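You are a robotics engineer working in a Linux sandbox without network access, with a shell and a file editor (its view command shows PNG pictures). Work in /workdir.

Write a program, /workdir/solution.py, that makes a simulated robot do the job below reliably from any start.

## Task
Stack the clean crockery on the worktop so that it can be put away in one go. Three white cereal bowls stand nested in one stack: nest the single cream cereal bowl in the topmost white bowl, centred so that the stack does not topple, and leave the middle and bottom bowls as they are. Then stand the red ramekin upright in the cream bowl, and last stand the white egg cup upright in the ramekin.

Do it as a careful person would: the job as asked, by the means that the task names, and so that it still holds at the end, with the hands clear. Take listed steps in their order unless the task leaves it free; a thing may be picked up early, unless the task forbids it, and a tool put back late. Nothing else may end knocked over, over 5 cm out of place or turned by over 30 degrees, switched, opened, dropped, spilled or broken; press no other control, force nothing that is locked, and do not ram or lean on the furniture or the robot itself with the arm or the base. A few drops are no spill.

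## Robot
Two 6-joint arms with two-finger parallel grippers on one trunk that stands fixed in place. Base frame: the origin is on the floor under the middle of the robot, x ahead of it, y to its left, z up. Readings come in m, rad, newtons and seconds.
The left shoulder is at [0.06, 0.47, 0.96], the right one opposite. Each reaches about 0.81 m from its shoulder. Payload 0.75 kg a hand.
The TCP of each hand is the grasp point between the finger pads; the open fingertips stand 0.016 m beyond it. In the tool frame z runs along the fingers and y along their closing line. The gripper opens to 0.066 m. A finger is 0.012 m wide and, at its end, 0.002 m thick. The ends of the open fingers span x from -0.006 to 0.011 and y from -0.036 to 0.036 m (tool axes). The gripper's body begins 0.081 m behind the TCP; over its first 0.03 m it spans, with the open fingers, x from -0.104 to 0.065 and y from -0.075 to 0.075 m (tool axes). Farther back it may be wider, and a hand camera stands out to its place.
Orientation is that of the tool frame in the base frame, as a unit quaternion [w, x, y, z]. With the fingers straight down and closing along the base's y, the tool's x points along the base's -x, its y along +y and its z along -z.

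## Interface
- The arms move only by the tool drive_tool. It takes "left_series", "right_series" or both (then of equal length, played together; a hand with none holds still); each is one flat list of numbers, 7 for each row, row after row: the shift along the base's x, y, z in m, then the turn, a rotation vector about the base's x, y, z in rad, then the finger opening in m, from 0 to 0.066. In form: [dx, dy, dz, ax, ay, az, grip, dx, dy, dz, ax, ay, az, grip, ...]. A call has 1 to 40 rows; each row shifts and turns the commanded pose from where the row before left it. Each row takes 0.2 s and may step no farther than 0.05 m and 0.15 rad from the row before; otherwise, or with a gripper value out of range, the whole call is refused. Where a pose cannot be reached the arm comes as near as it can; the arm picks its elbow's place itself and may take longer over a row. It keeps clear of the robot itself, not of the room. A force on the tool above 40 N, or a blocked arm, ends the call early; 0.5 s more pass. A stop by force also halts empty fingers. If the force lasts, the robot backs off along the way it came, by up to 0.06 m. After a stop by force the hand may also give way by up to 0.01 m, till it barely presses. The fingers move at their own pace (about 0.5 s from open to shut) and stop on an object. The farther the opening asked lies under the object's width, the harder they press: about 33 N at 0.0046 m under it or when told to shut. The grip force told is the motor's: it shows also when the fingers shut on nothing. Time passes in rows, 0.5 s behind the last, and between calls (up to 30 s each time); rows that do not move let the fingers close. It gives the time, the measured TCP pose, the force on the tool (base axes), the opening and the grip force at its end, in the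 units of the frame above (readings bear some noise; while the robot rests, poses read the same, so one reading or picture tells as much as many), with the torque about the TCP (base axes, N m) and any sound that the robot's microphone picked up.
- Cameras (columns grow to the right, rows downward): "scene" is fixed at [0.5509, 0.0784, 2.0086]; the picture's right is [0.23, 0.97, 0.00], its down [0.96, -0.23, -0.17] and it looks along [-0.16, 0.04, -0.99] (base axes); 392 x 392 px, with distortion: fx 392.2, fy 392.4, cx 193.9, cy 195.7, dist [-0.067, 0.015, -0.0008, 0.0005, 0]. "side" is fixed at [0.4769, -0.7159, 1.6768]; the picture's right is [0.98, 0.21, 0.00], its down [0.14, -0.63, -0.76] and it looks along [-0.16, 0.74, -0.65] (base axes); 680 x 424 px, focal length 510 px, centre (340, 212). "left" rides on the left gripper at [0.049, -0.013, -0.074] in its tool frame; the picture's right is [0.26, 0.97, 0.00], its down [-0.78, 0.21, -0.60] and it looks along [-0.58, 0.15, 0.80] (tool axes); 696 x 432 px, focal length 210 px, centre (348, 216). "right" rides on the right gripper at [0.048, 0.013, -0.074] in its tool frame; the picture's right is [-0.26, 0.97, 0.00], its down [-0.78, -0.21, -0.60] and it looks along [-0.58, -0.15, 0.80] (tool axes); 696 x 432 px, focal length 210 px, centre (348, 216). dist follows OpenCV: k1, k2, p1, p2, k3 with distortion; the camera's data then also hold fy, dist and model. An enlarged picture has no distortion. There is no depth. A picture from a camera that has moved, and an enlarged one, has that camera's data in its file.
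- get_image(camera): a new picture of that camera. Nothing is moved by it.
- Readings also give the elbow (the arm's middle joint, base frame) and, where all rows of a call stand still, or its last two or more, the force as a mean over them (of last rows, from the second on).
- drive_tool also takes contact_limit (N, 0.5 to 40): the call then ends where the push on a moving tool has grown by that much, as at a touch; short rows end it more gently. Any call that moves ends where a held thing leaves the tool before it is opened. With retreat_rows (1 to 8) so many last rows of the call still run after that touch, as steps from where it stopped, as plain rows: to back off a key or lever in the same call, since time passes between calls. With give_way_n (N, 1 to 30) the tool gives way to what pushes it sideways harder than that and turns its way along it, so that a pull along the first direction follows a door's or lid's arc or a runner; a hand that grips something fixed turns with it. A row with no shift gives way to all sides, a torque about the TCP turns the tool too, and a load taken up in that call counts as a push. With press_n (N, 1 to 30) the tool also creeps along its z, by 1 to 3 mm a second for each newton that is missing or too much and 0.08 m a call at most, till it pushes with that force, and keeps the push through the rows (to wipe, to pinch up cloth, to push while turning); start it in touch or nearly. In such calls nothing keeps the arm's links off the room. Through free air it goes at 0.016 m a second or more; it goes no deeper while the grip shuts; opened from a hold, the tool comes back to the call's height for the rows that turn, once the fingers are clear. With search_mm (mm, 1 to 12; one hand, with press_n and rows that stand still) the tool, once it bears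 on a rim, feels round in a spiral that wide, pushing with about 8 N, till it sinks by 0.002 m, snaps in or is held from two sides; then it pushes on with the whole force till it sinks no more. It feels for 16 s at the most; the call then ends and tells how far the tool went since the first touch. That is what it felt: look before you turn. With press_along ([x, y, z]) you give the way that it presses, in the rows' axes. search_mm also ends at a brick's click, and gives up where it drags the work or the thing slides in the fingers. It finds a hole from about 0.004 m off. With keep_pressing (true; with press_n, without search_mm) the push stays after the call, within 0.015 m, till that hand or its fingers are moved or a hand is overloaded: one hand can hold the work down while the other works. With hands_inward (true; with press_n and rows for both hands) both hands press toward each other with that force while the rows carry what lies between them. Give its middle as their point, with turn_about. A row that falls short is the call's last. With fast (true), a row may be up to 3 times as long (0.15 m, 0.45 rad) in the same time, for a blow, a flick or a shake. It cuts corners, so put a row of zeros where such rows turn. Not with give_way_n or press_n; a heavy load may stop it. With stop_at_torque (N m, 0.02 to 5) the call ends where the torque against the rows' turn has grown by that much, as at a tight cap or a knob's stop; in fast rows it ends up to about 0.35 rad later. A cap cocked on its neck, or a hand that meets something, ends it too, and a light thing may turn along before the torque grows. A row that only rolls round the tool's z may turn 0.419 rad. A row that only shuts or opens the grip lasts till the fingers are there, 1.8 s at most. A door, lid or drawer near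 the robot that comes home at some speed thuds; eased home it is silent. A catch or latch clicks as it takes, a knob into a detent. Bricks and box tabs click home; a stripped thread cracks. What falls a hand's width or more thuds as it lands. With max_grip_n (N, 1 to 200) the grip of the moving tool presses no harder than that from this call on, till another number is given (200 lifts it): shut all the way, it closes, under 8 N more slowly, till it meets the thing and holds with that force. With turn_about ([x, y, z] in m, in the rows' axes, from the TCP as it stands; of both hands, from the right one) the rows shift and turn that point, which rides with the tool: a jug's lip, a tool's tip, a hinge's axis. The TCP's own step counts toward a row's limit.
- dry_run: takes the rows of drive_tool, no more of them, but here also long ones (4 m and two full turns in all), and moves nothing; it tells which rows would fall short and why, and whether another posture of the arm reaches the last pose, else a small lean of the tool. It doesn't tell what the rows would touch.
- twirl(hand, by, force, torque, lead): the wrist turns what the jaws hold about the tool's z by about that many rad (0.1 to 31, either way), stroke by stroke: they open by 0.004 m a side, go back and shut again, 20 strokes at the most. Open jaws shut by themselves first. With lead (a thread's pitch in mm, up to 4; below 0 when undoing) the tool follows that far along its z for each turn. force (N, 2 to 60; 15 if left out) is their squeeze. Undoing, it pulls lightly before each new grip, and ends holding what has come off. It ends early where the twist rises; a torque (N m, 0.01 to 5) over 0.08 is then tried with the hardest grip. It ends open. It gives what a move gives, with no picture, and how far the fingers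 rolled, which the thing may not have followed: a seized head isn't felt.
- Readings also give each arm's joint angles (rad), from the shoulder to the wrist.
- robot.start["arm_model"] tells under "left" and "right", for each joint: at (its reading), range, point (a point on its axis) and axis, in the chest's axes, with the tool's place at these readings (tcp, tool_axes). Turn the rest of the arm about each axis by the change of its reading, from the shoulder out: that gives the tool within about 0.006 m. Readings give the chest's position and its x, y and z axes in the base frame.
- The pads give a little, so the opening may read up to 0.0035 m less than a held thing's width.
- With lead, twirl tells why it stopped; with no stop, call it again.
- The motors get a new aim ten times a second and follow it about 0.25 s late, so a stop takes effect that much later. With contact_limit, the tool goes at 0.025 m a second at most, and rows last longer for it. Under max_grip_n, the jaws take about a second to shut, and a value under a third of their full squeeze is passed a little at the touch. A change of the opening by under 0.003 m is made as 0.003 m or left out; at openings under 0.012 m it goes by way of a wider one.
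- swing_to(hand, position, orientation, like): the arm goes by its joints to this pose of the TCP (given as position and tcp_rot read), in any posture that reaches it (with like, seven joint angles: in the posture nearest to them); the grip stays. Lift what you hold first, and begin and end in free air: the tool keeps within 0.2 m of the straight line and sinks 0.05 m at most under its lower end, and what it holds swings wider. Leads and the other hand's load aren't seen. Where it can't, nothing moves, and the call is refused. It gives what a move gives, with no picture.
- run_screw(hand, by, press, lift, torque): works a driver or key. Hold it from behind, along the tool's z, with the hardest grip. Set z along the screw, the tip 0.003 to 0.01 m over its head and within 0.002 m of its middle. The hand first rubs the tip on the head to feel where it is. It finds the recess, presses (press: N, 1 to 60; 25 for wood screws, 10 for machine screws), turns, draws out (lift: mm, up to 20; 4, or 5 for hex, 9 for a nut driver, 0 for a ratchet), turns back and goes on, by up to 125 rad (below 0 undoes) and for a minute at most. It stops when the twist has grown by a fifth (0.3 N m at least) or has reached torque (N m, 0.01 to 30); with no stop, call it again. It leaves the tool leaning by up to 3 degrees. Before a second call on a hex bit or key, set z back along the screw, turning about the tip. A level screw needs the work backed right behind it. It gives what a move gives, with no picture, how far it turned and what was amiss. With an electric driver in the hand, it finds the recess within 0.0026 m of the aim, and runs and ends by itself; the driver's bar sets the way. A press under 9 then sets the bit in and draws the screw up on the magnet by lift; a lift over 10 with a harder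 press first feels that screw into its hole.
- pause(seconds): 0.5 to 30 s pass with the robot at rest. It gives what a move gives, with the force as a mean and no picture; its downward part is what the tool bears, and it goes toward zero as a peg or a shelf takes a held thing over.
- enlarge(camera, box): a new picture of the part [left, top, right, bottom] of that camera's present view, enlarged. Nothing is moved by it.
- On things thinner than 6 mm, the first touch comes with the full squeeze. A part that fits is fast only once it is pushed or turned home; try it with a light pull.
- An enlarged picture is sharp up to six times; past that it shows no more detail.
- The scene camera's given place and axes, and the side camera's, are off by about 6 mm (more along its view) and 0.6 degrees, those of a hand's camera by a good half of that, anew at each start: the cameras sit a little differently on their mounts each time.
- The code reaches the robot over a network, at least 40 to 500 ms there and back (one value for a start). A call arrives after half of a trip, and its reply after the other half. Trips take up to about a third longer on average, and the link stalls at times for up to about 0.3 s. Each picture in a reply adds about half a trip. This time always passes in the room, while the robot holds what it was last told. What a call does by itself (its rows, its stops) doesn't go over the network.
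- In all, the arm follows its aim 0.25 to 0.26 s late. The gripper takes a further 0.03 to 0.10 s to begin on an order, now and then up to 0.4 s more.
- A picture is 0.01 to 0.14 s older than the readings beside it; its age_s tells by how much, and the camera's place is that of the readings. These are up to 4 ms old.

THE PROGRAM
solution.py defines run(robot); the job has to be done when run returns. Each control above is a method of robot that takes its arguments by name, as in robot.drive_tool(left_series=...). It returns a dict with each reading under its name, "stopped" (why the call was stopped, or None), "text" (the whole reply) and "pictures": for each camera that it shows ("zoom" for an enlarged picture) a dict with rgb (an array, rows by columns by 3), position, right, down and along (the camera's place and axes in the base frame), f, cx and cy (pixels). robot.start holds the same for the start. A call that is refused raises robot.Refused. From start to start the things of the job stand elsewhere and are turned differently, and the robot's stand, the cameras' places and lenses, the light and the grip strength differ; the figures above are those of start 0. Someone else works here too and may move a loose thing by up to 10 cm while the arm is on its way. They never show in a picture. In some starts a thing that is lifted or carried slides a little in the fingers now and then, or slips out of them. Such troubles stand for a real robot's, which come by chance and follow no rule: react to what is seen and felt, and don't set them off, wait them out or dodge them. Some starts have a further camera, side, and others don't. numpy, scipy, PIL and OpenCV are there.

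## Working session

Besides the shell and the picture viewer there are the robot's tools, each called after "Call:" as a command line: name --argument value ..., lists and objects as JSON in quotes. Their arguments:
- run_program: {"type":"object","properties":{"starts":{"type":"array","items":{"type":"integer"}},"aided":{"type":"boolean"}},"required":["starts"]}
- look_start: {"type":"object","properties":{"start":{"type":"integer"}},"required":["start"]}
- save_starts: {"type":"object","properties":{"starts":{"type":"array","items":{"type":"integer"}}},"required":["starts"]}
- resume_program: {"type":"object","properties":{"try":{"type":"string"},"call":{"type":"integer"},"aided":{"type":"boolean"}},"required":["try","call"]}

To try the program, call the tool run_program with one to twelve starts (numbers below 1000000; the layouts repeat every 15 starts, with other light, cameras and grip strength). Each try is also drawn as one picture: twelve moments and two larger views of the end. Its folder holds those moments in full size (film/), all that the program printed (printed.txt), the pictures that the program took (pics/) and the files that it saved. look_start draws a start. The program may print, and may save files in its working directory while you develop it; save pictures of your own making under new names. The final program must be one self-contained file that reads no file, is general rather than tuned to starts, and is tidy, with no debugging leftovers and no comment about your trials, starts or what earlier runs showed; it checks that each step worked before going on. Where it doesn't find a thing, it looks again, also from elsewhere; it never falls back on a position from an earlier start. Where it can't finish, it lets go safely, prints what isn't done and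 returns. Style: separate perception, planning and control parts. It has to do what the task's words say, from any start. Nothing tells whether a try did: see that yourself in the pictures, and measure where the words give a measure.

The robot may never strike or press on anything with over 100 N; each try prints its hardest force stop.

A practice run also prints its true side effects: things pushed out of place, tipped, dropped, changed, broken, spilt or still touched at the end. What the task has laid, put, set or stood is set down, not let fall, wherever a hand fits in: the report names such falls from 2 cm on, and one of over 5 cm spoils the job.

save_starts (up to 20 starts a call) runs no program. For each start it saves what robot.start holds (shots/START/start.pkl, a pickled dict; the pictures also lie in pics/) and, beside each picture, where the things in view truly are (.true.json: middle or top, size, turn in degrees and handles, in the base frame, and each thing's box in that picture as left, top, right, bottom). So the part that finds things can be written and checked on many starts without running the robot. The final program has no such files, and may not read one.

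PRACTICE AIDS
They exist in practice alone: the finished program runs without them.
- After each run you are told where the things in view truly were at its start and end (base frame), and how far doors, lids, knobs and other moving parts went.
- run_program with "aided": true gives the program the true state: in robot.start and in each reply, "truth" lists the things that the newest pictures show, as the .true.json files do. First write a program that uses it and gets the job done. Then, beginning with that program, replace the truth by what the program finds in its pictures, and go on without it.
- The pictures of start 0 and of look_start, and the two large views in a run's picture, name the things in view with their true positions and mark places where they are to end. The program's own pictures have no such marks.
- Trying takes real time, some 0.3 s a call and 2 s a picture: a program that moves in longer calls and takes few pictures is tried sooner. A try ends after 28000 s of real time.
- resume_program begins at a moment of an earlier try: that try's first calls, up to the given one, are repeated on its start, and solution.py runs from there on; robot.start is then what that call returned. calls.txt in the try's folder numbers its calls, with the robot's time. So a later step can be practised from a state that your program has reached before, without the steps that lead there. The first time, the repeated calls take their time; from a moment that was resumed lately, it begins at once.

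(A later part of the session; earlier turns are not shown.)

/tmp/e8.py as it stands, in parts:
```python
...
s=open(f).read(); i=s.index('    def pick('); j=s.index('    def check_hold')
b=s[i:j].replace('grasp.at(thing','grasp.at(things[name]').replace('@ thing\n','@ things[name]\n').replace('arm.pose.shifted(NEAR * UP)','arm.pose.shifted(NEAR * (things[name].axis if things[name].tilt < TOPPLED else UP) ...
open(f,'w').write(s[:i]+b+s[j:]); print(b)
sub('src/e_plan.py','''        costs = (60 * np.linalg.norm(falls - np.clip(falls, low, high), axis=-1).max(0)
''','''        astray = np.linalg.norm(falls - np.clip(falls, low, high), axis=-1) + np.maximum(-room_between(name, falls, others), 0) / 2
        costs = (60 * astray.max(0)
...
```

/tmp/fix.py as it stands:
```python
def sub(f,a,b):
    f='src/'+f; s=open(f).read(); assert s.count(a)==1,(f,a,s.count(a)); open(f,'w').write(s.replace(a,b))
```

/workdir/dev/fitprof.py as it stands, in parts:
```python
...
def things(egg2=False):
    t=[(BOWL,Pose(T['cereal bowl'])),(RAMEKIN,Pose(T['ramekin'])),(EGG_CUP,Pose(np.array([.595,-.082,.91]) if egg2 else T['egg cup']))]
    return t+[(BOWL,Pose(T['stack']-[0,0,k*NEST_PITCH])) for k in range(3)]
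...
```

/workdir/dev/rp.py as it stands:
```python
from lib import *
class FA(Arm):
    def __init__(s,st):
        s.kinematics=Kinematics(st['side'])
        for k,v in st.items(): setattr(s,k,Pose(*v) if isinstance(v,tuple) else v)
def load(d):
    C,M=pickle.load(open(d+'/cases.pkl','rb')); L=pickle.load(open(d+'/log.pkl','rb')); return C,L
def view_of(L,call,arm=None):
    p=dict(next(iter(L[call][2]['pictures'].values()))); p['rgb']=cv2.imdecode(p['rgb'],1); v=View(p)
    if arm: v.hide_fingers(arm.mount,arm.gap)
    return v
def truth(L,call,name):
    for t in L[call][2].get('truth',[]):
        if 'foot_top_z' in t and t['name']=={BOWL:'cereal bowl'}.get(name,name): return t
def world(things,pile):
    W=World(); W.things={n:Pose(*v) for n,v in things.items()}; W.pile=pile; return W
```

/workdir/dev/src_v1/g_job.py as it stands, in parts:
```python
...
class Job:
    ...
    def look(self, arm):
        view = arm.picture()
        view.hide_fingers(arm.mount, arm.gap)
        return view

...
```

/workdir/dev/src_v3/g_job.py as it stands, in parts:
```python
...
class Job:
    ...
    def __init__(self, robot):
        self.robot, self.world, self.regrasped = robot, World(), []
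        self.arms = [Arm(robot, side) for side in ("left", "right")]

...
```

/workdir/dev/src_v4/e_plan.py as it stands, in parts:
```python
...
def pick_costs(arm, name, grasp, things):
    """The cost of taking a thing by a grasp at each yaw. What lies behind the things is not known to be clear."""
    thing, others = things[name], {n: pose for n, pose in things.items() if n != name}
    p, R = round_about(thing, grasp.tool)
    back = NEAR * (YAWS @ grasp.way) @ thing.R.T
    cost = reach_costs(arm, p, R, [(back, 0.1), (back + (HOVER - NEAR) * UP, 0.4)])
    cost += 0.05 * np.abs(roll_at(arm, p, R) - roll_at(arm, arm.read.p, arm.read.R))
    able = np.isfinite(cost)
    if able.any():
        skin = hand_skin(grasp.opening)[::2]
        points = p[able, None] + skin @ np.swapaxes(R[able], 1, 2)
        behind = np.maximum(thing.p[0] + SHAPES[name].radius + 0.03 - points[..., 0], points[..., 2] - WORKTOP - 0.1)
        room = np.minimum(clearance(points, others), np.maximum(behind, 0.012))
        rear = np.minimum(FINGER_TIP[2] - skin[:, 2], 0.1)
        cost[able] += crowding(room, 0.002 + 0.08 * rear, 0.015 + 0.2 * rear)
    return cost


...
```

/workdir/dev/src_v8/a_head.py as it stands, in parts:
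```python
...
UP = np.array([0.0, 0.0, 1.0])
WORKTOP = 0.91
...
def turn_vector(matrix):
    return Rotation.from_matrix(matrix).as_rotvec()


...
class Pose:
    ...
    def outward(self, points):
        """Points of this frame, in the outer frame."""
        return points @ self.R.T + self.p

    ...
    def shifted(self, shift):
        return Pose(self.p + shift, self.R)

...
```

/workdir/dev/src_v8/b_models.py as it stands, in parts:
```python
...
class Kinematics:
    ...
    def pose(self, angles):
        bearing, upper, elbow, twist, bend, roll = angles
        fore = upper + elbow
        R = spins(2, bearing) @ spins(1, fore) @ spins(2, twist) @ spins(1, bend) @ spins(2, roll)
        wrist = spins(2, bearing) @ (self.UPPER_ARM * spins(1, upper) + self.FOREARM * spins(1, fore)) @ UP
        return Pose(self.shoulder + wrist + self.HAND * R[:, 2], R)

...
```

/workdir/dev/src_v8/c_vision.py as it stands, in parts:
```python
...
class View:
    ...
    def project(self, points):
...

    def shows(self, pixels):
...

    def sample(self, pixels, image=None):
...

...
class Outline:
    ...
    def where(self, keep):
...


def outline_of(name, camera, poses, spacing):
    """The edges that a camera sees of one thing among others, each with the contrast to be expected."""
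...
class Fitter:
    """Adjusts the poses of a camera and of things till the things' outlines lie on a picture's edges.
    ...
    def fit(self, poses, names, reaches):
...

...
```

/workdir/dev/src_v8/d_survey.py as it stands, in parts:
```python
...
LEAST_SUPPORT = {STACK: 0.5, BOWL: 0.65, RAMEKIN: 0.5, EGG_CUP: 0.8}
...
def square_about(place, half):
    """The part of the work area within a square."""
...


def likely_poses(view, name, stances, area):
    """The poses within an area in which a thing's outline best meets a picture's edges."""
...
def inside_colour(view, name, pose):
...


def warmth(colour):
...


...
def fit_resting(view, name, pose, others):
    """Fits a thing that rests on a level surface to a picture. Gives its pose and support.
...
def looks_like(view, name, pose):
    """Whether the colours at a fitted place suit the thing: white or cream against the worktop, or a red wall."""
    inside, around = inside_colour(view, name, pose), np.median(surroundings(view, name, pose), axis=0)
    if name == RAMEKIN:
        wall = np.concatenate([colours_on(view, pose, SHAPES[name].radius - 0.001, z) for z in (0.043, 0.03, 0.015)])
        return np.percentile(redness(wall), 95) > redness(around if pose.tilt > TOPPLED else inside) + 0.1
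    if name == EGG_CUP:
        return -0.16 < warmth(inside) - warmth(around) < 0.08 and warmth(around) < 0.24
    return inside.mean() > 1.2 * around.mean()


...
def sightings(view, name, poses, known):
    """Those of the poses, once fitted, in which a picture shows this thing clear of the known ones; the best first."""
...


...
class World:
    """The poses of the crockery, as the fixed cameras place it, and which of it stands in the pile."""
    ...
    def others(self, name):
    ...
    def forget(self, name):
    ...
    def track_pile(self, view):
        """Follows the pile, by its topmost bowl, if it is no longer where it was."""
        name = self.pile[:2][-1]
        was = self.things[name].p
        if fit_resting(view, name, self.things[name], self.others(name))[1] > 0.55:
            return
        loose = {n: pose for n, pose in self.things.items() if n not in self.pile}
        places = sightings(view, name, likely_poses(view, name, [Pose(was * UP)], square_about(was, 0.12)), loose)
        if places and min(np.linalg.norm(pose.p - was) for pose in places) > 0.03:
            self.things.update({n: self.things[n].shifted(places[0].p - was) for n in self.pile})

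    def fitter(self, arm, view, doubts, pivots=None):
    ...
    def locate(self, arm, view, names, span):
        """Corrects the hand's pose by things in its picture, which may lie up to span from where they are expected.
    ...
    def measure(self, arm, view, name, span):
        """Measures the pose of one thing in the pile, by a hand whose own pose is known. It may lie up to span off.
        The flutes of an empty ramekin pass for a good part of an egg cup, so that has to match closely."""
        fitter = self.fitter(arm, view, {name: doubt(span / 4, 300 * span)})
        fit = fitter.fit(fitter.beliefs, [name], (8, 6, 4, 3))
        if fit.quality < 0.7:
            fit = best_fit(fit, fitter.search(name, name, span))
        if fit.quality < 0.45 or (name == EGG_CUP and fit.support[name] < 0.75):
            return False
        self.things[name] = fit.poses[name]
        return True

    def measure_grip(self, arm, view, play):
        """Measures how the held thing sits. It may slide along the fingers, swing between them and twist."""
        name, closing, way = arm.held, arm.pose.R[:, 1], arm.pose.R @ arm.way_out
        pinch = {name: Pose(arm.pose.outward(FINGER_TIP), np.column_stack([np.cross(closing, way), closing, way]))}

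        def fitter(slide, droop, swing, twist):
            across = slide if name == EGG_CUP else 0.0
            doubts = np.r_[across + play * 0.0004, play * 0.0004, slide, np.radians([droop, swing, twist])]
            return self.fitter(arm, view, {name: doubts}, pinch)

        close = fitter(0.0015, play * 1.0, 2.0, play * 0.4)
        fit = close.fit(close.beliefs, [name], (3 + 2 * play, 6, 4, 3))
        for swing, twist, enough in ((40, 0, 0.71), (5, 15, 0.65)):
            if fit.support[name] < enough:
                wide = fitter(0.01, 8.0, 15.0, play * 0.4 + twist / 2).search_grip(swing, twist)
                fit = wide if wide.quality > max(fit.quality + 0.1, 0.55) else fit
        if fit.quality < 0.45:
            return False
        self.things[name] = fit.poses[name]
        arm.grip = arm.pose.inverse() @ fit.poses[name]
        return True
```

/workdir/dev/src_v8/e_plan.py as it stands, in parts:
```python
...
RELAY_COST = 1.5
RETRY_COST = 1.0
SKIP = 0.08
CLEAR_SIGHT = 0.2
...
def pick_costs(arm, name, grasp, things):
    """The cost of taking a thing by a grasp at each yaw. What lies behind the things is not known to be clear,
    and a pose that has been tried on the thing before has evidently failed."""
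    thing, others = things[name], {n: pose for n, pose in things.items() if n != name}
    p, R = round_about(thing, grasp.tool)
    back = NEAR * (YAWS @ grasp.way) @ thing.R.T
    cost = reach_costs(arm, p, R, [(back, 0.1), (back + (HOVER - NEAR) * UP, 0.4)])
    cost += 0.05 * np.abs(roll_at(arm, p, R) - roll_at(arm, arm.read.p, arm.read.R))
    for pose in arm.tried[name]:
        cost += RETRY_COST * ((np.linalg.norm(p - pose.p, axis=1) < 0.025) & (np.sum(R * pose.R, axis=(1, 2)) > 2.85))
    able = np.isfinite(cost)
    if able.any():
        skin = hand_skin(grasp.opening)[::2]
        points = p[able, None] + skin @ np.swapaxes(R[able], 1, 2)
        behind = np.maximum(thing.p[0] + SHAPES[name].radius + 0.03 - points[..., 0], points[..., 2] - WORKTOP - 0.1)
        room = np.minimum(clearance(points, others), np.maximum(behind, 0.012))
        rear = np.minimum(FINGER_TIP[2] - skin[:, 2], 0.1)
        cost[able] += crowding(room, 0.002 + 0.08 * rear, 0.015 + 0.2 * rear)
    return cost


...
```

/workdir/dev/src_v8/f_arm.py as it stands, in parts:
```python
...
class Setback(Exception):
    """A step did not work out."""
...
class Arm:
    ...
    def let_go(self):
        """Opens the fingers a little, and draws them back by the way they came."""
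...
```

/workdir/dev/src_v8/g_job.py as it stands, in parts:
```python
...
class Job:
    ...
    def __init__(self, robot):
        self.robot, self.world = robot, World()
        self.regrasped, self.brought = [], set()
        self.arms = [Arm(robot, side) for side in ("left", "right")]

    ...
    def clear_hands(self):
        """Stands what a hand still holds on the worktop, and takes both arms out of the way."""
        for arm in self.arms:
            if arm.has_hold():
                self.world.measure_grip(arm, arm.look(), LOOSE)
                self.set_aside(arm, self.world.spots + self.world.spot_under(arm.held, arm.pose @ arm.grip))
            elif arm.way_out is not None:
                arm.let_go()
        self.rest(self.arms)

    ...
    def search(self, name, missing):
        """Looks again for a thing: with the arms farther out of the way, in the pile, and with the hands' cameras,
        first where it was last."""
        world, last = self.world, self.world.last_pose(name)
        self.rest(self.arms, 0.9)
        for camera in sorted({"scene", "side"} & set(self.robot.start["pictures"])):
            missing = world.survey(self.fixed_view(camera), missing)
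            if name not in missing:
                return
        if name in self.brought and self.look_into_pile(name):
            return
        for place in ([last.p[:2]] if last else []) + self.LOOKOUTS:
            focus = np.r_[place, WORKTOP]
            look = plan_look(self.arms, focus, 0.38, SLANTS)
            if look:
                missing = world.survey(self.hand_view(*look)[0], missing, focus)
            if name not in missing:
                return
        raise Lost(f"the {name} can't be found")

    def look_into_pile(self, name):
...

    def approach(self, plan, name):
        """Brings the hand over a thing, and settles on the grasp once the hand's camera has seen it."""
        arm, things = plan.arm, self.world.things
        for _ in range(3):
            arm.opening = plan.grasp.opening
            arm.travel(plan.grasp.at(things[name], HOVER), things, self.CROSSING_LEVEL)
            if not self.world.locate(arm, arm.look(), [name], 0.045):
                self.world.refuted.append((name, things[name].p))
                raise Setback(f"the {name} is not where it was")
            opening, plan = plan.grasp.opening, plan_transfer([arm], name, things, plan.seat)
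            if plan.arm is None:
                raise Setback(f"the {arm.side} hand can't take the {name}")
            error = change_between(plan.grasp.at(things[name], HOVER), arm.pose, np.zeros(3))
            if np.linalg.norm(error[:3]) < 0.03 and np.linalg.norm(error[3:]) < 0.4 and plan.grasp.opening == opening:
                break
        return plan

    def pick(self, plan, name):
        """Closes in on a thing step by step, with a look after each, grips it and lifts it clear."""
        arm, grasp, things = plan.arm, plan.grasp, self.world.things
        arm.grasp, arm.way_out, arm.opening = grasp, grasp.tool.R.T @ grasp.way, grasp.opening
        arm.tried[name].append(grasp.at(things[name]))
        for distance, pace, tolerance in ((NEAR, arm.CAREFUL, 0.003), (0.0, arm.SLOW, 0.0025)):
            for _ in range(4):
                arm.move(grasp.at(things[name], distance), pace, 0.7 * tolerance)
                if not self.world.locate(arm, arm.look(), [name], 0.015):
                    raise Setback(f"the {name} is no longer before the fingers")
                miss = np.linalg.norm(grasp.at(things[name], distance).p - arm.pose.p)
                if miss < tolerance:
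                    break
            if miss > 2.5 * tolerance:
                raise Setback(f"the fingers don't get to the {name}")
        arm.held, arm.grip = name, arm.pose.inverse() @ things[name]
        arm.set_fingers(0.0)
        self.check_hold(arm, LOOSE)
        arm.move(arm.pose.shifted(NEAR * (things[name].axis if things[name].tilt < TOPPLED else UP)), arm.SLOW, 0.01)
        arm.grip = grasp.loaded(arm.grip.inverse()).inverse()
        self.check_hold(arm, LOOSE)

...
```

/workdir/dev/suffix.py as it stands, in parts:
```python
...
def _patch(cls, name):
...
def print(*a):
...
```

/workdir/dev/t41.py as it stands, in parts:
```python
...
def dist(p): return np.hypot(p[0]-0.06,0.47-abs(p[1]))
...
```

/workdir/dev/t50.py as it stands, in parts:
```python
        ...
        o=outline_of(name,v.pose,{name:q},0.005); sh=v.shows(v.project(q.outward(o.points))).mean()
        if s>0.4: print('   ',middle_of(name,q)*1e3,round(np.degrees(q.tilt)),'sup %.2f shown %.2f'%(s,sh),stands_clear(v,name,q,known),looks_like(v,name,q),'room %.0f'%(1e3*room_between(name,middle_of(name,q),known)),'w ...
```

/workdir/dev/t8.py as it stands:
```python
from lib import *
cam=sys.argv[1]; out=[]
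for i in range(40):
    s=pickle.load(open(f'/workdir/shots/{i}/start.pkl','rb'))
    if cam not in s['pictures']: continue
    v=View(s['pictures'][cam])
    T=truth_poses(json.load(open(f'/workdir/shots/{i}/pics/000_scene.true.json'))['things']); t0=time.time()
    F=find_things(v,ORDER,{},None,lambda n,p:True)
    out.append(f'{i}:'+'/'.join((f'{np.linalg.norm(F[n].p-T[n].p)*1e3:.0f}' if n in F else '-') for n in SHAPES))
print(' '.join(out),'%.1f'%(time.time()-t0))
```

```bash
cd /workdir; sed -i "s/,'warm %.2f'%warmth(inside_colour(v,name,q)))/,'warm %.2f'%warmth(inside_colour(v,name,q)),'around %.2f'%warmth(np.median(surroundings(v,name,q),axis=0)),'ratio %.1f'%(inside_colour(v,name,q).mean()\/np.median(surroundings(v,name,q),axis=0).mean()),'spread %.2f'%(np.std(colours_on(v,q,0.75*SHAPES[name].radius,SHAPES[name].height).mean(1))\/inside_colour(v,name,q).mean()))/; s/if s>0.4/if s>0.55/; s/print('   notclear.*; continue/continue/" dev/t50.py; cd dev; python3 t50.py ../runs/024_start126 8 9 10 13 20 21 28 29
```

```text
P 8 ['cream bowl', 'ramekin', 'egg cup'] None (array([435., -82., 957.]), 32)
  cpu 9.167925987
    [431.3 -72.2 943.9] 0 sup 0.76 shown 1.00 True True room -4 warm 0.16 around 0.13 ratio 3.0 spread 0.12
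    [429.4 -81.1 951.1] 17 sup 0.89 shown 1.00 True True room -13 warm 0.15 around 0.13 ratio 3.0 spread 0.13
    [422.4 -82.5 954.2] 28 sup 0.88 shown 1.00 True True room -14 warm 0.15 around 0.13 ratio 3.0 spread 0.13
    [433.7 -84.5 954.3] 28 sup 0.86 shown 1.00 True True room -17 warm 0.16 around 0.13 ratio 3.0 spread 0.12
    [424.9 -71.5 950.7] 15 sup 0.81 shown 1.00 True True room -3 warm 0.15 around 0.13 ratio 3.0 spread 0.13
    [442.1 -71.  950.7] 16 sup 0.59 shown 1.00 True True room -3 warm 0.16 around 0.13 ratio 2.9 spread 0.11
    [453.5 -56.7 956.8] 43 sup 0.57 shown 1.00 True True room 12 warm 0.17 around 0.12 ratio 2.8 spread 0.10
P 9 ['cream bowl'] None (array([435., -82., 957.]), 32)
  cpu 9.019079327
    [431.3 -72.2 943.9] 0 sup 0.76 shown 1.00 True True room -4 warm 0.16 around 0.14 ratio 2.9 spread 0.12
    [429.3 -80.9 951.1] 17 sup 0.90 shown 1.00 True True room -13 warm 0.16 around 0.13 ratio 2.9 spread 0.13
    [422.5 -81.8 954.1] 28 sup 0.88 shown 1.00 True True room -13 warm 0.16 around 0.12 ratio 2.9 spread 0.13
    [433.7 -84.6 954.3] 28 sup 0.86 shown 1.00 True True room -17 warm 0.16 around 0.13 ratio 2.9 spread 0.12
    [424.9 -72.4 950.6] 15 sup 0.84 shown 1.00 True True room -4 warm 0.16 around 0.12 ratio 2.9 spread 0.13
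    [442.2 -70.9 950.8] 16 sup 0.58 shown 1.00 True True room -3 warm 0.16 around 0.13 ratio 2.8 spread 0.11
P 10 ['cream bowl'] None (array([435., -82., 957.]), 32)
  cpu 7.195919307999997
    [433.1 -77.7 954.6] 30 sup 0.82 shown 1.00 True True room -10 warm 0.17 around 0.14 ratio 2.4 spread 0.11
P 13 ['cream bowl'] [ 0.5 -0.   0.9] (array([435., -82., 957.]), 32)
  cpu 7.293369358000003
    [756.  207.9 943.9] 0 sup 0.63 shown 0.74 True True room 381 warm 0.35 around 0.08 ratio 1.6 spread 0.49
    [746.4  11.4 943.9] 0 sup 0.67 shown 0.52 True True room 234 warm 0.32 around 0.11 ratio 1.2 spread 0.23
P 20 ['cream bowl'] [ 0.6 -0.3  0.9] (array([435., -82., 957.]), 32)
  cpu 6.681607178
P 21 ['cream bowl'] [0.6 0.  0.9] (array([435., -82., 957.]), 32)
  cpu 7.292586878000002
    [431.4 -71.4 943.9] 0 sup 0.63 shown 0.92 True True room -3 warm 0.16 around 0.11 ratio 2.8 spread 0.15
    [759.3 208.2 943.9] 0 sup 0.77 shown 0.63 True True room 383 warm 0.35 around 0.09 ratio 1.7 spread 0.34
    [427.9 -84.9 954.4] 30 sup 0.73 shown 0.81 True True room -17 warm 0.15 around 0.12 ratio 3.0 spread 0.15
    [432.1 -78.4 950.7] 15 sup 0.64 shown 0.84 True True room -10 warm 0.15 around 0.12 ratio 2.9 spread 0.15
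P 28 ['cream bowl'] [ 0.6 -0.3  0.9] (array([435., -82., 957.]), 32)
  cpu 6.601091537999999
    [805.7 -75.7 943.9] 0 sup 0.59 shown 0.49 True True room 244 warm 0.41 around 0.10 ratio 2.2 spread 0.37
P 29 ['cream bowl'] [0.6 0.  0.9] (array([435., -82., 957.]), 32)
  cpu 7.686659466999998
    [431.2 -71.4 943.9] 0 sup 0.59 shown 1.00 True True room -3 warm 0.16 around 0.10 ratio 2.7 spread 0.15
    [759.1 207.2 943.9] 0 sup 0.72 shown 0.73 True True room 382 warm 0.35 around 0.11 ratio 1.6 spread 0.46
    [429.8 -83.7 954.7] 31 sup 0.86 shown 0.88 True True room -16 warm 0.15 around 0.12 ratio 2.9 spread 0.15
```

```bash
cd /workdir; python3 dev/t52.py 13 0.82 | awk '/^locate/{f=1} /^measure/{f=0} f' | grep -v white | awk 'NR<=70'
```

```text
locate 2853
  0.30 019_start86 56 False egg c 0.33/84
  0.30 014_start4 3 False egg c 0.32/129
  0.30 016_start5 4 False ramek 0.31/289
  0.30 016_start5 24 False ramek 0.31/294
  0.31 017_start6 106 False egg c 0.34/86
  0.31 016_start12 29 False ramek 0.32/299
  0.32 014_start10 3 False egg c 0.34/134
  0.32 016_start5 13 False ramek 0.33/292
  0.33 014_start10 65 False egg c 0.37/68
  0.33 017_start6 116 False egg c 0.35/140
  0.36 016_start12 51 False ramek 0.37/295
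  0.36 014_start4 41 False egg c 0.41/62
  0.37 016_start5 9 False ramek 0.39/192
  0.39 016_start12 43 False ramek 0.40/269
  0.41 013_start44 2 False cream 0.43/132
  0.45 014_start12 78 False egg c 0.49/82
  0.45 017_start6 110 False cream 0.70/31 ramek 0.33/34
  0.46 014_start12 42 False egg c 0.50/83
  0.46 023_start114 2 False cream 0.49/112
  0.46 014_start12 54 False egg c 0.50/88
  0.47 014_start12 103 False egg c 0.51/85
  0.48 014_start12 66 False egg c 0.52/93
  0.48 014_start12 117 False egg c 0.53/80
  0.49 014_start12 60 False egg c 0.54/84
  0.51 014_start12 48 False egg c 0.55/98
  0.52 014_start12 126 False egg c 0.56/118
  0.53 014_start12 97 False egg c 0.58/83
  0.53 014_start12 72 False egg c 0.58/84
  0.54 014_start12 91 False egg c 0.59/90
  0.55 016_start12 25 False ramek 0.56/302
  0.56 014_start12 84 True egg c 0.61/82
  0.56 016_start12 71 True ramek 0.58/205
  0.56 014_start12 110 False egg c 0.61/87
  0.56 016_start12 72 True ramek 0.58/211
  0.56 014_start12 85 False egg c 0.60/112
  0.57 014_start12 124 True egg c 0.62/84
  0.57 016_start12 58 True ramek 0.59/269
  0.59 016_start12 65 True ramek 0.62/138
  0.59 014_start12 125 True egg c 0.63/126
  0.61 016_start12 56 True ramek 0.63/240
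  0.61 015_start2 68 True cream 0.83/54 ramek 0.46/46
  0.63 016_start12 66 True ramek 0.67/129
  0.63 016_start5 29 True ramek 0.65/284
  0.63 016_start5 17 True ramek 0.65/290
  0.64 017_start12 9 True ramek 0.67/197
  0.64 016_start12 84 True ramek 0.67/204
  0.65 017_start6 126 True cream 0.99/15 ramek 0.00/0
  0.65 015_start12 70 True cream 0.97/28 ramek 0.61/84
  0.66 016_start12 33 True ramek 0.68/213
  0.67 017_start6 127 True cream 1.00/16 ramek 0.00/0
  0.67 016_start12 41 True ramek 0.69/237
  0.68 016_start12 35 True ramek 0.70/239
  0.69 016_start12 77 True ramek 0.74/119
  0.69 015_start5 63 True cream 0.99/48 ramek 0.56/64
  0.70 018_start68 24 True ramek 0.72/235
  0.70 016_start5 20 True ramek 0.72/292
  0.70 017_start6 121 True cream 0.96/68 ramek 0.60/115
  0.71 016_start12 67 True ramek 0.74/187
  0.71 024_start138 26 True ramek 0.75/161
  0.72 014_start12 64 True cream 0.98/34 ramek 0.68/88
  0.72 017_start12 32 True ramek 0.75/184
  0.72 017_start12 38 True ramek 0.75/190
  0.72 014_start12 101 True cream 0.96/46 ramek 0.66/84
  0.72 016_start12 83 True ramek 0.76/154
  0.72 021_start104 53 True cream 1.00/108 ramek 0.61/214
  0.73 017_start6 111 True cream 0.98/69 ramek 0.63/124
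  0.73 019_start101 16 True ramek 0.76/172
  0.73 017_start6 25 True ramek 0.77/138
  0.73 014_start12 40 True cream 0.96/28 ramek 0.72/78
```

```bash
cd /workdir; cat > dev/t55.py <<'E'
from rp import *
fits=[]; oj=Fitter.judge
def j(s,p,n):
    f=oj(s,p,n); fits.append(f); return f
Fitter.judge=j
C,L=load('../runs/024_start126')
for c in C:
    if c[0]=='locate' and 30<=c[1]<=35:
        arm=FA(c[3]); v=view_of(L,c[2],arm); W=world(c[4],c[5]); fits.clear()
        W.things[BOWL]=Pose(np.array([.431,-.072,WORKTOP])); arm.checked_at=None
        print(c[1],W.locate(arm,v,[BOWL],0.045),max(f.quality for f in fits),arm.offset*1e3,np.degrees(turn_vector(arm.twist)))
E
cd dev; python3 t55.py; cat hook3.py; cat hook1.py | head -40; sed -n 15,25p ../runs/024_start126/calls.txt | cut -c1-150; cat /tmp/fix.py
```

```text
30 False 0.4623827091342948 [ 4.1 -2.5 -2.7] [-1.9  1.4 -0.2]
31 False 0.3494617405280305 [-1.3 -1.9 -2.6] [-1.7  1.5 -0.3]
32 False 0.36652021859624684 [-1.3 -1.7 -2. ] [-1.8  1.4 -0.3]
33 False 0.34696084880428096 [-1.5 -1.8 -1.9] [-1.8  1.4 -0.2]
34 False 0.3428177119222166 [-1.5 -2.  -1.7] [-1.8  1.4 -0.2]
35 False 0.5028737364104028 [-1.5 -1.8 -1.6] [-1.8  1.4 -0.2]


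_run2 = run
class _Started:
    def __init__(s, robot):
        s.r = robot; s.start = dict(robot.start); s.Refused = robot.Refused
        s.start['pictures'] = {c: robot.get_image(camera=c)['pictures'][c] for c in ('scene', 'left', 'right')}
    def __getattr__(s, n): return getattr(s.r, n)
@_patch(Job, '__init__')
def _(old, s, robot):
    old(s, robot); w = s.world
    w.things = {STACK: Pose(np.array([0.547, -0.039, 0.91])), BOWL: Pose(np.array([0.5448, -0.0385, 0.9846])), EGG_CUP: Pose(np.array([0.5766, -0.2645, 0.91])), RAMEKIN: Pose(np.array([0.4393, -0.1848, 0.9428]))}
    w.pile = [STACK, BOWL]; w.places_seen = [p.p[:2] for p in w.things.values()] + [np.array([0.4, -0.4])]
def run(robot): _run2(_Started(robot))

def _topple(job, name):
    w = job.world; job.clear_hands(); job.take_stock(name); arm = job.arms[1]
    plan = plan_transfer([arm], name, w.things, w.things[name]); job.pick(job.approach(plan, name), name)
    spot = max(w.spots, key=lambda s: room_between(name, s.p, w.others(name)) - 1.0 * np.linalg.norm(s.p[:2] - [0.47, -0.3]))
    best = None
    for st in tilted_stances(name, LYING, 15):
        st = Pose(st.p, st.R).shifted(spot.p * [1, 1, 0]); R = turn_onto(st.axis, unit(st.axis + 0.45 * UP)) @ st.R
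        st = Pose(st.p + 0.002 * UP, R); c = place_costs(arm, arm.grip.inverse(), 0.06 if name == EGG_CUP else 0.03, st, w.others(name))[0]
        c = c + 0.3 * np.abs(roll_at(arm, *round_about(st, arm.grip.inverse())) - roll_at(arm, arm.read.p, arm.read.R))
        if best is None or c.min() < best[0]: best = (c.min(), Pose(st.p, st.R @ YAWS[np.argmin(c)]))
    print('topple', name, '%.1f' % best[0])
    arm.travel(best[1].shifted(0.03 * UP) @ arm.grip.inverse(), w.things)
    arm.move(best[1] @ arm.grip.inverse(), arm.SLOW, 0.003)
    arm.set_fingers(0.066 if name == EGG_CUP else 0.03); arm.let_go(); arm.move(arm.pose.shifted(0.05 * UP), arm.CAREFUL, 0.01)
_TOPPLE = [RAMEKIN, EGG_CUP]; _OFF = {}
@_patch(Job, 'advance')
def _(old, s):
    while _TOPPLE:
        _topple(s, _TOPPLE[0]); _TOPPLE.pop(0)
    return old(s)
@_patch(Job, 'set_on_pile')
def _(old, s, arm):
    off = _OFF.pop(arm.held, None)
    if off is None: return old(s, arm)
    w = s.world; w.seat = lambda: World.seat(w).shifted(np.array([0, off, 0.6 * off]))
    try: old(s, arm)
    finally: del w.seat
15 33.8 s drive_tool
16 33.9 s get_image
17 35.5 s drive_tool
18 35.5 s get_image
19 39.0 s drive_tool
20 40.4 s drive_tool
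21 42.9 s drive_tool
22 48.6 s drive_tool
23 48.7 s get_image
24 53.5 s drive_tool
25 55.9 s drive_tool
def sub(f,a,b):
    f='src/'+f; s=open(f).read(); assert s.count(a)==1,(f,a,s.count(a)); open(f,'w').write(s.replace(a,b))
```

```bash
cd /workdir; python3 - <<'E'
exec(open('/tmp/fix.py').read())
sub('d_survey.py',"    return inside.mean() > 1.2 * around.mean()\n","    return inside.mean() > 1.2 * around.mean() and warmth(inside) - warmth(around) < 0.17\n")
sub('d_survey.py','''        The flutes of an empty ramekin pass for a good part of an egg cup, so that has to match closely."""''',
'''        A white bowl passes for a part of the cream one, and a ramekin's flutes for a good part of the egg cup."""''')
sub('d_survey.py',"        if fit.quality < 0.45 or (name == EGG_CUP and fit.support[name] < 0.75):","        if fit.quality < 0.45 or fit.support[name] < LEAST_SUPPORT[name] - 0.05:")
sub('d_survey.py','''        """Measures how the held thing sits. It may slide along the fingers, swing between them and twist."""''',
'''        """Measures how the held thing sits. It may slide along the fingers, swing between them and twist.
        The bowl's far side may be seen against a wall as light as itself, so less of the bowl has to match."""''')
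sub('d_survey.py','''        if fit.quality < 0.45:
            return False
        self.things[name] = fit.poses[name]
        arm.grip''','''        if fit.quality < (0.35 if name == BOWL else 0.45):
            return False
        self.things[name] = fit.poses[name]
        arm.grip''')
sub('g_job.py','''            elif arm.way_out is not None:
                arm.let_go()
''','''            elif arm.held:
                self.world.forgotten[arm.held] = arm.pose @ arm.grip
                self.world.things.pop(arm.held)
            if arm.way_out is not None:
                arm.let_go()
''')
sub('g_job.py','''            if not self.world.locate(arm, arm.look(), [name], 0.045):
                self.world.refuted.append((name, things[name].p))
                raise Setback(f"the {name} is not where it was")
''','''            self.sight(arm, name, 0.045)
''')
sub('g_job.py','''                if not self.world.locate(arm, arm.look(), [name], 0.015):
                    raise Setback(f"the {name} is no longer before the fingers")
''','''                self.sight(arm, name, 0.015)
''')
sub('g_job.py','''    def approach(self, plan, name):''','''    def sight(self, arm, name, span):
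        """Corrects the hand's pose by a look at the thing that it is about to take."""
        if not self.world.locate(arm, arm.look(), [name], span):
            self.world.refuted.append((name, self.world.things[name].p))
            raise Setback(f"the {name} is not where it was")

    def approach(self, plan, name):''')
sub('e_plan.py','''    """The cost of taking a thing by a grasp at each yaw. What lies behind the things is not known to be clear,
    and a pose that has been tried on the thing before has evidently failed."""''','''    """The cost of taking a thing by a grasp at each yaw. What lies behind the things is not known to be clear.
    An arm that has tried the thing before has evidently failed, and is likely to fail again in the same pose."""''')
sub('e_plan.py','''        cost += RETRY_COST * ((np.linalg.norm(p - pose.p, axis=1) < 0.025) & (np.sum(R * pose.R, axis=(1, 2)) > 2.85))
''','''        same = (np.linalg.norm(p - pose.p, axis=1) < 0.025) & (np.sum(R * pose.R, axis=(1, 2)) > 2.85)
        cost += np.where(same, 1.3, 0.3)
''')
sub('e_plan.py','RETRY_COST = 1.0\n','')
E
grep -n "things.pop\|forgotten\|\.held" src/d_survey.py src/g_job.py | head -50
```

```text
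src/d_survey.py:194:        self.places_seen, self.refuted, self.forgotten = [], [], {}
src/d_survey.py:226:            self.forgotten[name] = self.things.pop(name)
src/d_survey.py:229:        return self.things.get(name) or self.forgotten.get(name)
src/d_survey.py:259:        if arm.held:
src/d_survey.py:260:            beliefs[arm.held] = arm.pose @ arm.grip
src/d_survey.py:262:        return Fitter(view, beliefs, doubts, {CAMERA: Pose(arm.pose.p), **(pivots or {})}, arm.held)
src/d_survey.py:296:        name, closing, way = arm.held, arm.pose.R[:, 1], arm.pose.R @ arm.way_out
src/g_job.py:70:                self.set_aside(arm, self.world.spots + self.world.spot_under(arm.held, arm.pose @ arm.grip))
src/g_job.py:71:            elif arm.held:
src/g_job.py:72:                self.world.forgotten[arm.held] = arm.pose @ arm.grip
src/g_job.py:73:                self.world.things.pop(arm.held)
src/g_job.py:171:        arm.held, arm.grip = name, arm.pose.inverse() @ things[name]
src/g_job.py:181:            raise Setback(f"the {arm.held} is not in the hand")
src/g_job.py:184:            raise Setback(f"the {arm.held} doesn't sit in the hand as it should")
src/g_job.py:190:        place = plan_placing(arm, seats, self.world.others(arm.held))
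src/g_job.py:192:            raise Setback(f"the {arm.held} can't be set down as it is held")
src/g_job.py:197:        world, name = self.world, arm.held
src/g_job.py:212:        self.brought.add(arm.held)
src/g_job.py:218:        world.things[arm.held] = (arm.pose @ arm.grip).shifted(world.seat().p - place.p)
src/g_job.py:238:            raise Setback(f"the {arm.held} doesn't go down into the pile")
src/g_job.py:242:        name, place = arm.held, self.placing(arm, spots)
```

```bash
cd /workdir; python3 - <<'E'
exec(open('/tmp/fix.py').read())
sub('g_job.py','''                self.world.forgotten[arm.held] = arm.pose @ arm.grip
                self.world.things.pop(arm.held)
''','''                self.world.things[arm.held] = arm.pose @ arm.grip
                self.world.forget(arm.held)
''')
sub('g_job.py','''        """Stands what a hand still holds on the worktop, and takes both arms out of the way."""''','''        """Stands what a hand still holds on the worktop, or notes where it was lost. Takes the arms out of the way."""''')
E
cat > dev/hook5.py <<'E'


_run2 = run
class _Started:
    def __init__(s, robot):
        s.r = robot; s.start = dict(robot.start); s.Refused = robot.Refused
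        s.start['pictures'] = {c: robot.get_image(camera=c)['pictures'][c] for c in ('scene', 'side', 'left', 'right')}
    def __getattr__(s, n): return getattr(s.r, n)
@_patch(Job, '__init__')
def _(old, s, robot):
    old(s, robot); w = s.world
    w.things = {STACK: Pose(np.array([0.439, -0.217, 0.91])), EGG_CUP: Pose(np.array([0.486, -0.401, 0.91])), RAMEKIN: Pose(np.array([0.378, -0.409, 0.91]))}
    w.forgotten = {BOWL: Pose(np.array([0.46, -0.08, 1.06]))}; s.brought.add(BOWL)
    w.places_seen = [p.p[:2] for p in w.things.values()] + [np.array([0.496, -0.011])]
def run(robot): _run2(_Started(robot))
E
./mk.sh dev/hook5.py; cd dev; python3 t8.py 2>&1 | tail -8
```

```text
Traceback (most recent call last):
  File "/workdir/dev/t8.py", line 2, in <module>
    cam=sys.argv[1]; out=[]
        ~~~~~~~~^^^
IndexError: list index out of range
```

Call:
resume_program --try "024_start126" --call 22 --aided true

```text
start 126: the program ran to its end; ended at 243 s after 111 calls; force stops 0; side effects: none; picture: runs/025_start126/film.png
truly, at the start (base frame, m): cereal bowl middle [0.498, -0.007, 0.944], turned 139.0 degrees; cereal bowl top [0.44, -0.212, 0.967], turned -90.0 degrees; ramekin middle [0.379, -0.402, 0.933], turned 175.0 degrees; bowl top [0.498, -0.007, 0.918], turned 139.0 degrees; egg cup middle [0.487, -0.392, 0.941], turned -129.0 degrees; ramekin top [0.379, -0.402, 0.918], turned 175.0 degrees; cereal bowl middle [0.44, -0.212, 0.993], turned -90.0 degrees; cereal bowl middle [0.44, -0.212, 0.969], turned -90.0 degrees; cereal bowl middle [0.44, -0.212, 0.944], turned -90.0 degrees; right hotplate lid middle [0.617, 0.575, 0.904], turned to -0.0 degrees (shut 0.0, open 88.0)
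truly, at the end (base frame, m): cereal bowl middle [0.438, -0.215, 1.018], turned 174.0 degrees; cereal bowl top [0.439, -0.216, 0.967], turned -90.0 degrees; ramekin middle [0.438, -0.215, 1.022], turned 142.0 degrees; bowl top [0.438, -0.215, 0.992], turned 174.0 degrees; egg cup middle [0.44, -0.216, 1.038], turned -110.0 degrees; ramekin top [0.438, -0.215, 1.007], turned 142.0 degrees; cereal bowl middle [0.439, -0.216, 0.993], turned -90.0 degrees; cereal bowl middle [0.44, -0.213, 0.969], turned -90.0 degrees; right hotplate lid middle [0.617, 0.575, 0.904], turned to -0.0 degrees (shut 0.0, open 88.0); cereal bowl middle [0.44, -0.213, 0.944], turned -90.0 degrees
truly, parts that move: right hotplate lid turns from 0 (shut) to 88 (open) degrees: -0 at the start, -0 to -0 on the way, -0 at the end; right unit top drawer slides from 0 (shut) to 420 (open) mm: 0 at the start, 0 to 0 on the way, 0 at the end
t95 PICK cream bowl right cost 3.2 depth 18 skew -10
t156 PICK ramekin right cost 1.2 depth 26 skew 10
t205 PICK egg cup right cost 0.7 depth 22 skew 10
Done: all is stacked.
end t243 calls 108 pictures 48 cpu 49
```

```bash
cd /workdir; cut -c1-200 runs/025_start126/dev.txt | grep -v '^   #' | head -24; cat dev/t8.py; ls shots | wc -l
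```

```text
P1 survey missing ['cream bowl'] {'ramek': [378.0, -409.0, 0], 'egg c': [486.0, -401.0, 0]} ['TRUE [435. -82. 957.] tilt 32', 'TRUE [ 379. -402.  933.] tilt 0', 'TRUE [ 487. -392.  941.] tilt 0']
P2 survey missing ['cream bowl'] {} ['TRUE [435. -82. 957.] tilt 32']
P3 survey missing ['cream bowl'] {} ['TRUE [435. -82. 957.] tilt 32']
P4 locate True white 0.92/105 fits 3 offset [-4.7  3.7 -0.7] change [-4.7  3.7 -0.7] twist [-5.   2.2  0.7] 
P4 measure True cream 0.61/94 fits 4 centre [ 441.9 -224.7 1000.1] tilt 4.5 off seat [  1.5 -10.  -17.3] TRUE [435. -82. 957.] tilt 32
P5 locate True white 0.97/114 fits 5 offset [ 3.4  0.2 -3.4] change [ 8.1 -3.5 -2.7] twist [-3.8  2.   0.6] 
P5 measure False cream 0.57/126 fits 4 centre [ 439.  -217.  1017.4] tilt 0.0 off seat [0. 0. 0.] TRUE [435. -82. 957.] tilt 32
P6 locate True white 0.99/205 fits 1 offset [ 3.2 -2.2 -5.6] change [-0.2 -2.4 -2.2] twist [-3.1  1.9  0.6] 
P6 survey missing [] {'cream': [431.0, -87.0, 33]} ['TRUE [435. -82. 957.] tilt 32']
P7 locate True cream 0.98/124 fits 1 offset [-2.2 -2.7 -2.6] change [-5.5 -0.5  3. ] twist [-3.2  1.7  0.6] 
>> t95 PICK cream bowl right cost 3.2 depth 18 skew -10
P8 locate True cream 0.97/152 fits 1 offset [-1.9 -3.8 -1.8] change [ 0.4 -1.1  0.8] twist [-3.2  1.6  0.6] 
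P9 locate True cream 0.98/153 fits 1 offset [-2.3 -3.7 -1.5] change [-0.4  0.1  0.3] twist [-3.2  1.6  0.6] 
P10 locate True cream 0.97/184 fits 1 offset [-1.3 -4.3 -0.1] change [ 1.  -0.5  1.4] twist [-3.3  1.5  0.6] 
P11 grip True cream 0.96/122 fits 1 centre [428.4 -90.  954.9] tilt 34.5 slid [0.3 2.6 0.2] [-1.1 -0.1  0. ] depth 15.5 TRUE [432. -85. 957.] tilt 33
P12 grip True cream 0.96/132 fits 1 centre [423.9 -72.5 983.2] tilt 37.7 slid [-0.8  0.5 -0.2] [ 0.7  0.1 -1. ] depth 15.4 TRUE [427. -68. 985.] tilt 36
P13 grip True cream 0.97/134 fits 1 centre [425.   -3.6 981.9] tilt 1.0 slid [0.  0.  0.3] [-1.   0.3 -0.1] depth 15.1 TRUE [426.   2. 978.] tilt 1
P14 grip True cream 0.86/112 fits 1 centre [ 438.4 -218.4 1104.9] tilt 0.2 slid [ 0.  -0.1 -0.2] [-0.6  0.  -0.1] depth 15.3 TRUE [ 441. -213. 1102.] tilt 1
P14 locate True white 0.89/116 fits 1 offset [-0.9  2.5 -5. ] change [ 0.4  6.8 -4.9] twist [-3.9  1.6  0.6] 
P15 grip True cream 0.92/112 fits 1 centre [ 438.8 -218.2 1056.6] tilt 0.3 slid [ 0.1 -0.  -0.2] [-0.1 -0.3  0. ] depth 15.5 TRUE [ 440. -219. 1059.] tilt 2
P15 locate True white 0.93/122 fits 1 offset [-0.9  1.8 -5.1] change [-0.  -0.8 -0.1] twist [-4.   1.7  0.6] 
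P16 grip True cream 0.92/104 fits 1 centre [ 438.8 -217.7 1036.5] tilt 0.2 slid [-0.   0.   0.2] [-0.1  0.1 -0. ] depth 15.3 TRUE [ 439. -218. 1039.] tilt 2
P16 locate True white 0.93/140 fits 1 offset [-1.   1.2 -4.9] change [-0.  -0.6  0.2] twist [-4.   1.7  0.6] 
P17 grip True cream 0.96/109 fits 1 centre [ 438.4 -216.5 1024.2] tilt 0.4 slid [-0.1  0.   0.3] [-0.   0.2 -0. ] depth 15.1 TRUE [ 439. -216. 1027.] tilt 2
from lib import *
cam=sys.argv[1]; out=[]
for i in range(40):
    s=pickle.load(open(f'/workdir/shots/{i}/start.pkl','rb'))
    if cam not in s['pictures']: continue
    v=View(s['pictures'][cam])
    T=truth_poses(json.load(open(f'/workdir/shots/{i}/pics/000_scene.true.json'))['things']); t0=time.time()
    F=find_things(v,ORDER,{},None,lambda n,p:True)
    out.append(f'{i}:'+'/'.join((f'{np.linalg.norm(F[n].p-T[n].p)*1e3:.0f}' if n in F else '-') for n in SHAPES))
print(' '.join(out),'%.1f'%(time.time()-t0))
40
```

```bash
cd /workdir; cat > dev/t56.py <<'E'
from rp import *
R=[];S=[]
for d in sorted(glob.glob('../runs/0[12][0-9]_*')):
    if int(d[8:11])<18: continue
    try: C,L=load(d)
    except Exception: continue
    for c in C:
        if c[0]=='measure' and c[6][0]==BOWL:
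            arm=FA(c[3]); v=view_of(L,c[2],arm); W=world(c[4],c[5]); v.pose=arm.pose@arm.mount
            t=truth(L,c[2],BOWL); real=bool(t and t['centre'][2]>1.0)
            o=outline_of(STACK,v.pose,W.things,0.004); P=W.things[STACK].outward(o.points-0.002*o.normals); px=v.project(P); k=v.shows(px)
            if k.sum()<5: print(d,c[1],'none'); continue
            w=warmth(np.median(v.sample(px[k][:,None])[:,0],axis=0)); i=warmth(inside_colour(v,BOWL,W.things[BOWL]))
            R.append((real,i-w,k.sum(),d[8:],c[1]))
    sv=[c for c in C if c[0]=='survey' and c[6][1] is None and view_of(L,c[2]).dist.any()]
    if len(sv)>1 and STACK in sv[1][4]:
        st=Pose(*sv[1][4][STACK]); w0=warmth(inside_colour(view_of(L,sv[0][2]),STACK,st))
        for c in sv[1:]:
            if len(c[5])<=2 and STACK in c[4]: S.append((len(c[5]),warmth(inside_colour(view_of(L,c[2]),STACK,Pose(*c[4][STACK])))-w0))
np.set_printoptions(precision=3)
print('true',np.percentile([r[1] for r in R if r[0]],[0,2,5,25,50,100]),sum(r[0] for r in R)); print('false',np.array([r[1] for r in R if not r[0]]))
print(sorted([(round(float(r[1]),3),*r[2:]) for r in R if r[0]])[:5])
for n in (1,2): print('scene',n,np.percentile([s[1] for s in S if s[0]==n],[0,5,50,95,100]))
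E
cd dev; python3 t56.py
```

```text
true [-0.034 -0.024 -0.012  0.051  0.078  0.154] 113
false [ 0.006  0.013  0.023  0.012  0.006  0.014 -0.008  0.008]
[(-0.034, np.int64(136), '019_start86', 34), (-0.031, np.int64(120), '019_start86', 35), (-0.025, np.int64(139), '018_start56', 13), (-0.021, np.int64(175), '019_start101', 13), (-0.013, np.int64(119), '022_start116', 25)]
scene 1 [-0.006 -0.004 -0.     0.007  0.01 ]
scene 2 [0.001 0.069 0.085 0.097 0.111]
```

```bash
cd /workdir; python3 - <<'E'
exec(open('/tmp/fix.py').read())
sub('d_survey.py','''        """Follows the pile, by its topmost bowl, if it is no longer where it was."""
        name = self.pile[:2][-1]
        was = self.things[name].p
        if fit_resting(view, name, self.things[name], self.others(name))[1] > 0.55:
            return
        loose = {n: pose for n, pose in self.things.items() if n not in self.pile}
        places = sightings(view, name, likely_poses(view, name, [Pose(was * UP)], square_about(was, 0.12)), loose)
        if places and min(np.linalg.norm(pose.p - was) for pose in places) > 0.03:
            self.things.update({n: self.things[n].shifted(places[0].p - was) for n in self.pile})
''','''        """Follows the pile, by its topmost bowl, if it is no longer where it was. Notes its colour."""
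        name = self.pile[:2][-1]
        was = self.things[name].p
        if fit_resting(view, name, self.things[name], self.others(name))[1] < 0.55:
            loose = {n: pose for n, pose in self.things.items() if n not in self.pile}
            places = sightings(view, name, likely_poses(view, name, [Pose(was * UP)], square_about(was, 0.12)), loose)
            if places and min(np.linalg.norm(pose.p - was) for pose in places) > 0.03:
                self.things.update({n: self.things[n].shifted(places[0].p - was) for n in self.pile})
        self.pile_warmths.append(warmth(inside_colour(view, STACK, self.things[STACK])))

    def may_be_in_pile(self, name):
        """Whether a thing that has been carried to the pile may be in it: the cream bowl would have changed its colour."""
        still_white = len(self.pile_warmths) > 1 and self.pile_warmths[-1] < self.pile_warmths[0] + 0.03
        return name in self.brought and not (name == BOWL and still_white)
''')
sub('d_survey.py','''        """Whether a thing that has been carried to the pile may be in it: the cream bowl would have changed its colour."""''','''        """Whether a thing has been carried to the pile and may be in it. The cream bowl would change its colour."""''')
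sub('d_survey.py','''        self.places_seen, self.refuted, self.forgotten = [], [], {}
''','''        self.places_seen, self.refuted, self.forgotten = [], [], {}
        self.brought, self.pile_warmths = set(), []
''')
sub('g_job.py','''        self.robot, self.world = robot, World()
        self.regrasped, self.brought = [], set()
''','''        self.robot, self.world, self.regrasped = robot, World(), []
''')
sub('g_job.py','if name in self.brought and self.look_into_pile(name):','if world.may_be_in_pile(name) and self.look_into_pile(name):')
sub('g_job.py','        self.brought.add(arm.held)','        world.brought.add(arm.held)')
E
sed -i 's/s.brought.add/w.brought.add/' dev/hook5.py; awk 'length>120{print FILENAME": "FNR}' src/*.py; ./mk.sh; cd dev; python3 t8.py scene; python3 t8.py side; cat > t57.py <<'E'
from rp import *
for d in sorted(glob.glob('../runs/0[12][0-9]_*')):
    if int(d[8:11])<18: continue
    try: C,L=load(d)
    except Exception: continue
    sv=[c for c in C if c[0]=='survey' and c[6][1] is None and view_of(L,c[2]).dist.any()]
    if len(sv)>1 and STACK in sv[1][4]:
        st=Pose(*sv[1][4][STACK]); w0=warmth(inside_colour(view_of(L,sv[0][2]),STACK,st))
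        for c in sv[1:]:
            if len(c[5])==2:
                w=warmth(inside_colour(view_of(L,c[2]),STACK,Pose(*c[4][STACK])))-w0
                if w<0.06: print(d,c[1],'%.3f'%w)
E
python3 t57.py
```

```text
0:9/11/10/12 1:7/9/6/6 2:13/16/18/12 3:12/12/10/12 4:5/3/10/7 5:18/20/22/19 6:12/13/15/13 7:11/10/8/9 8:19/15/21/18 9:8/7/6/8 10:9/9/9/11 11:9/12/7/11 12:11/11/14/13 13:6/5/9/5 14:13/9/9/10 15:3/5/2/3 16:23/21/23/22 17:18/17/17/22 18:19/19/22/24 19:5/4/8/8 20:3/4/7/4 21:11/10/16/17 22:5/7/4/4 23:10/13/8/9 24:4/5/4/4 25:7/7/7/8 26:8/10/12/8 27:12/9/15/11 28:13/11/9/13 29:19/17/25/26 30:4/7/5/4 31:6/8/12/11 32:12/11/12/12 33:5/10/7/3 34:14/14/-/12 35:8/8/7/7 36:12/9/11/14 37:15/16/10/19 38:13/11/15/13 39:6/5/6/4 4.4
0:4/7/4/4 1:6/6/4/5 2:8/9/6/8 3:12/16/9/11 4:7/7/11/10 5:13/24/9/9 6:8/13/5/5 7:2/2/0/2 8:7/9/8/8 9:4/5/6/5 10:4/5/3/3 11:10/14/5/4 12:-/-/15/13 13:10/14/10/11 14:8/8/7/5 15:3/4/4/4 16:1/1/3/2 17:3/2/5/5 18:2/4/4/3 19:4/4/4/3 20:-/-/7/7 21:3/2/2/2 22:9/15/7/8 23:8/11/8/8 24:3/2/4/5 25:8/2/5/6 26:4/5/5/6 27:5/5/5/5 28:15/22/17/12 29:2/5/3/3 30:12/9/9/6 31:13/12/22/15 32:6/5/5/5 33:-/-/10/12 34:4/5/4/4 35:13/14/12/12 36:15/19/11/10 37:7/8/7/6 38:4/2/9/9 39:6/6/7/6 4.0
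../runs/020_start101 2 0.003
../runs/020_start101 15 0.001
```

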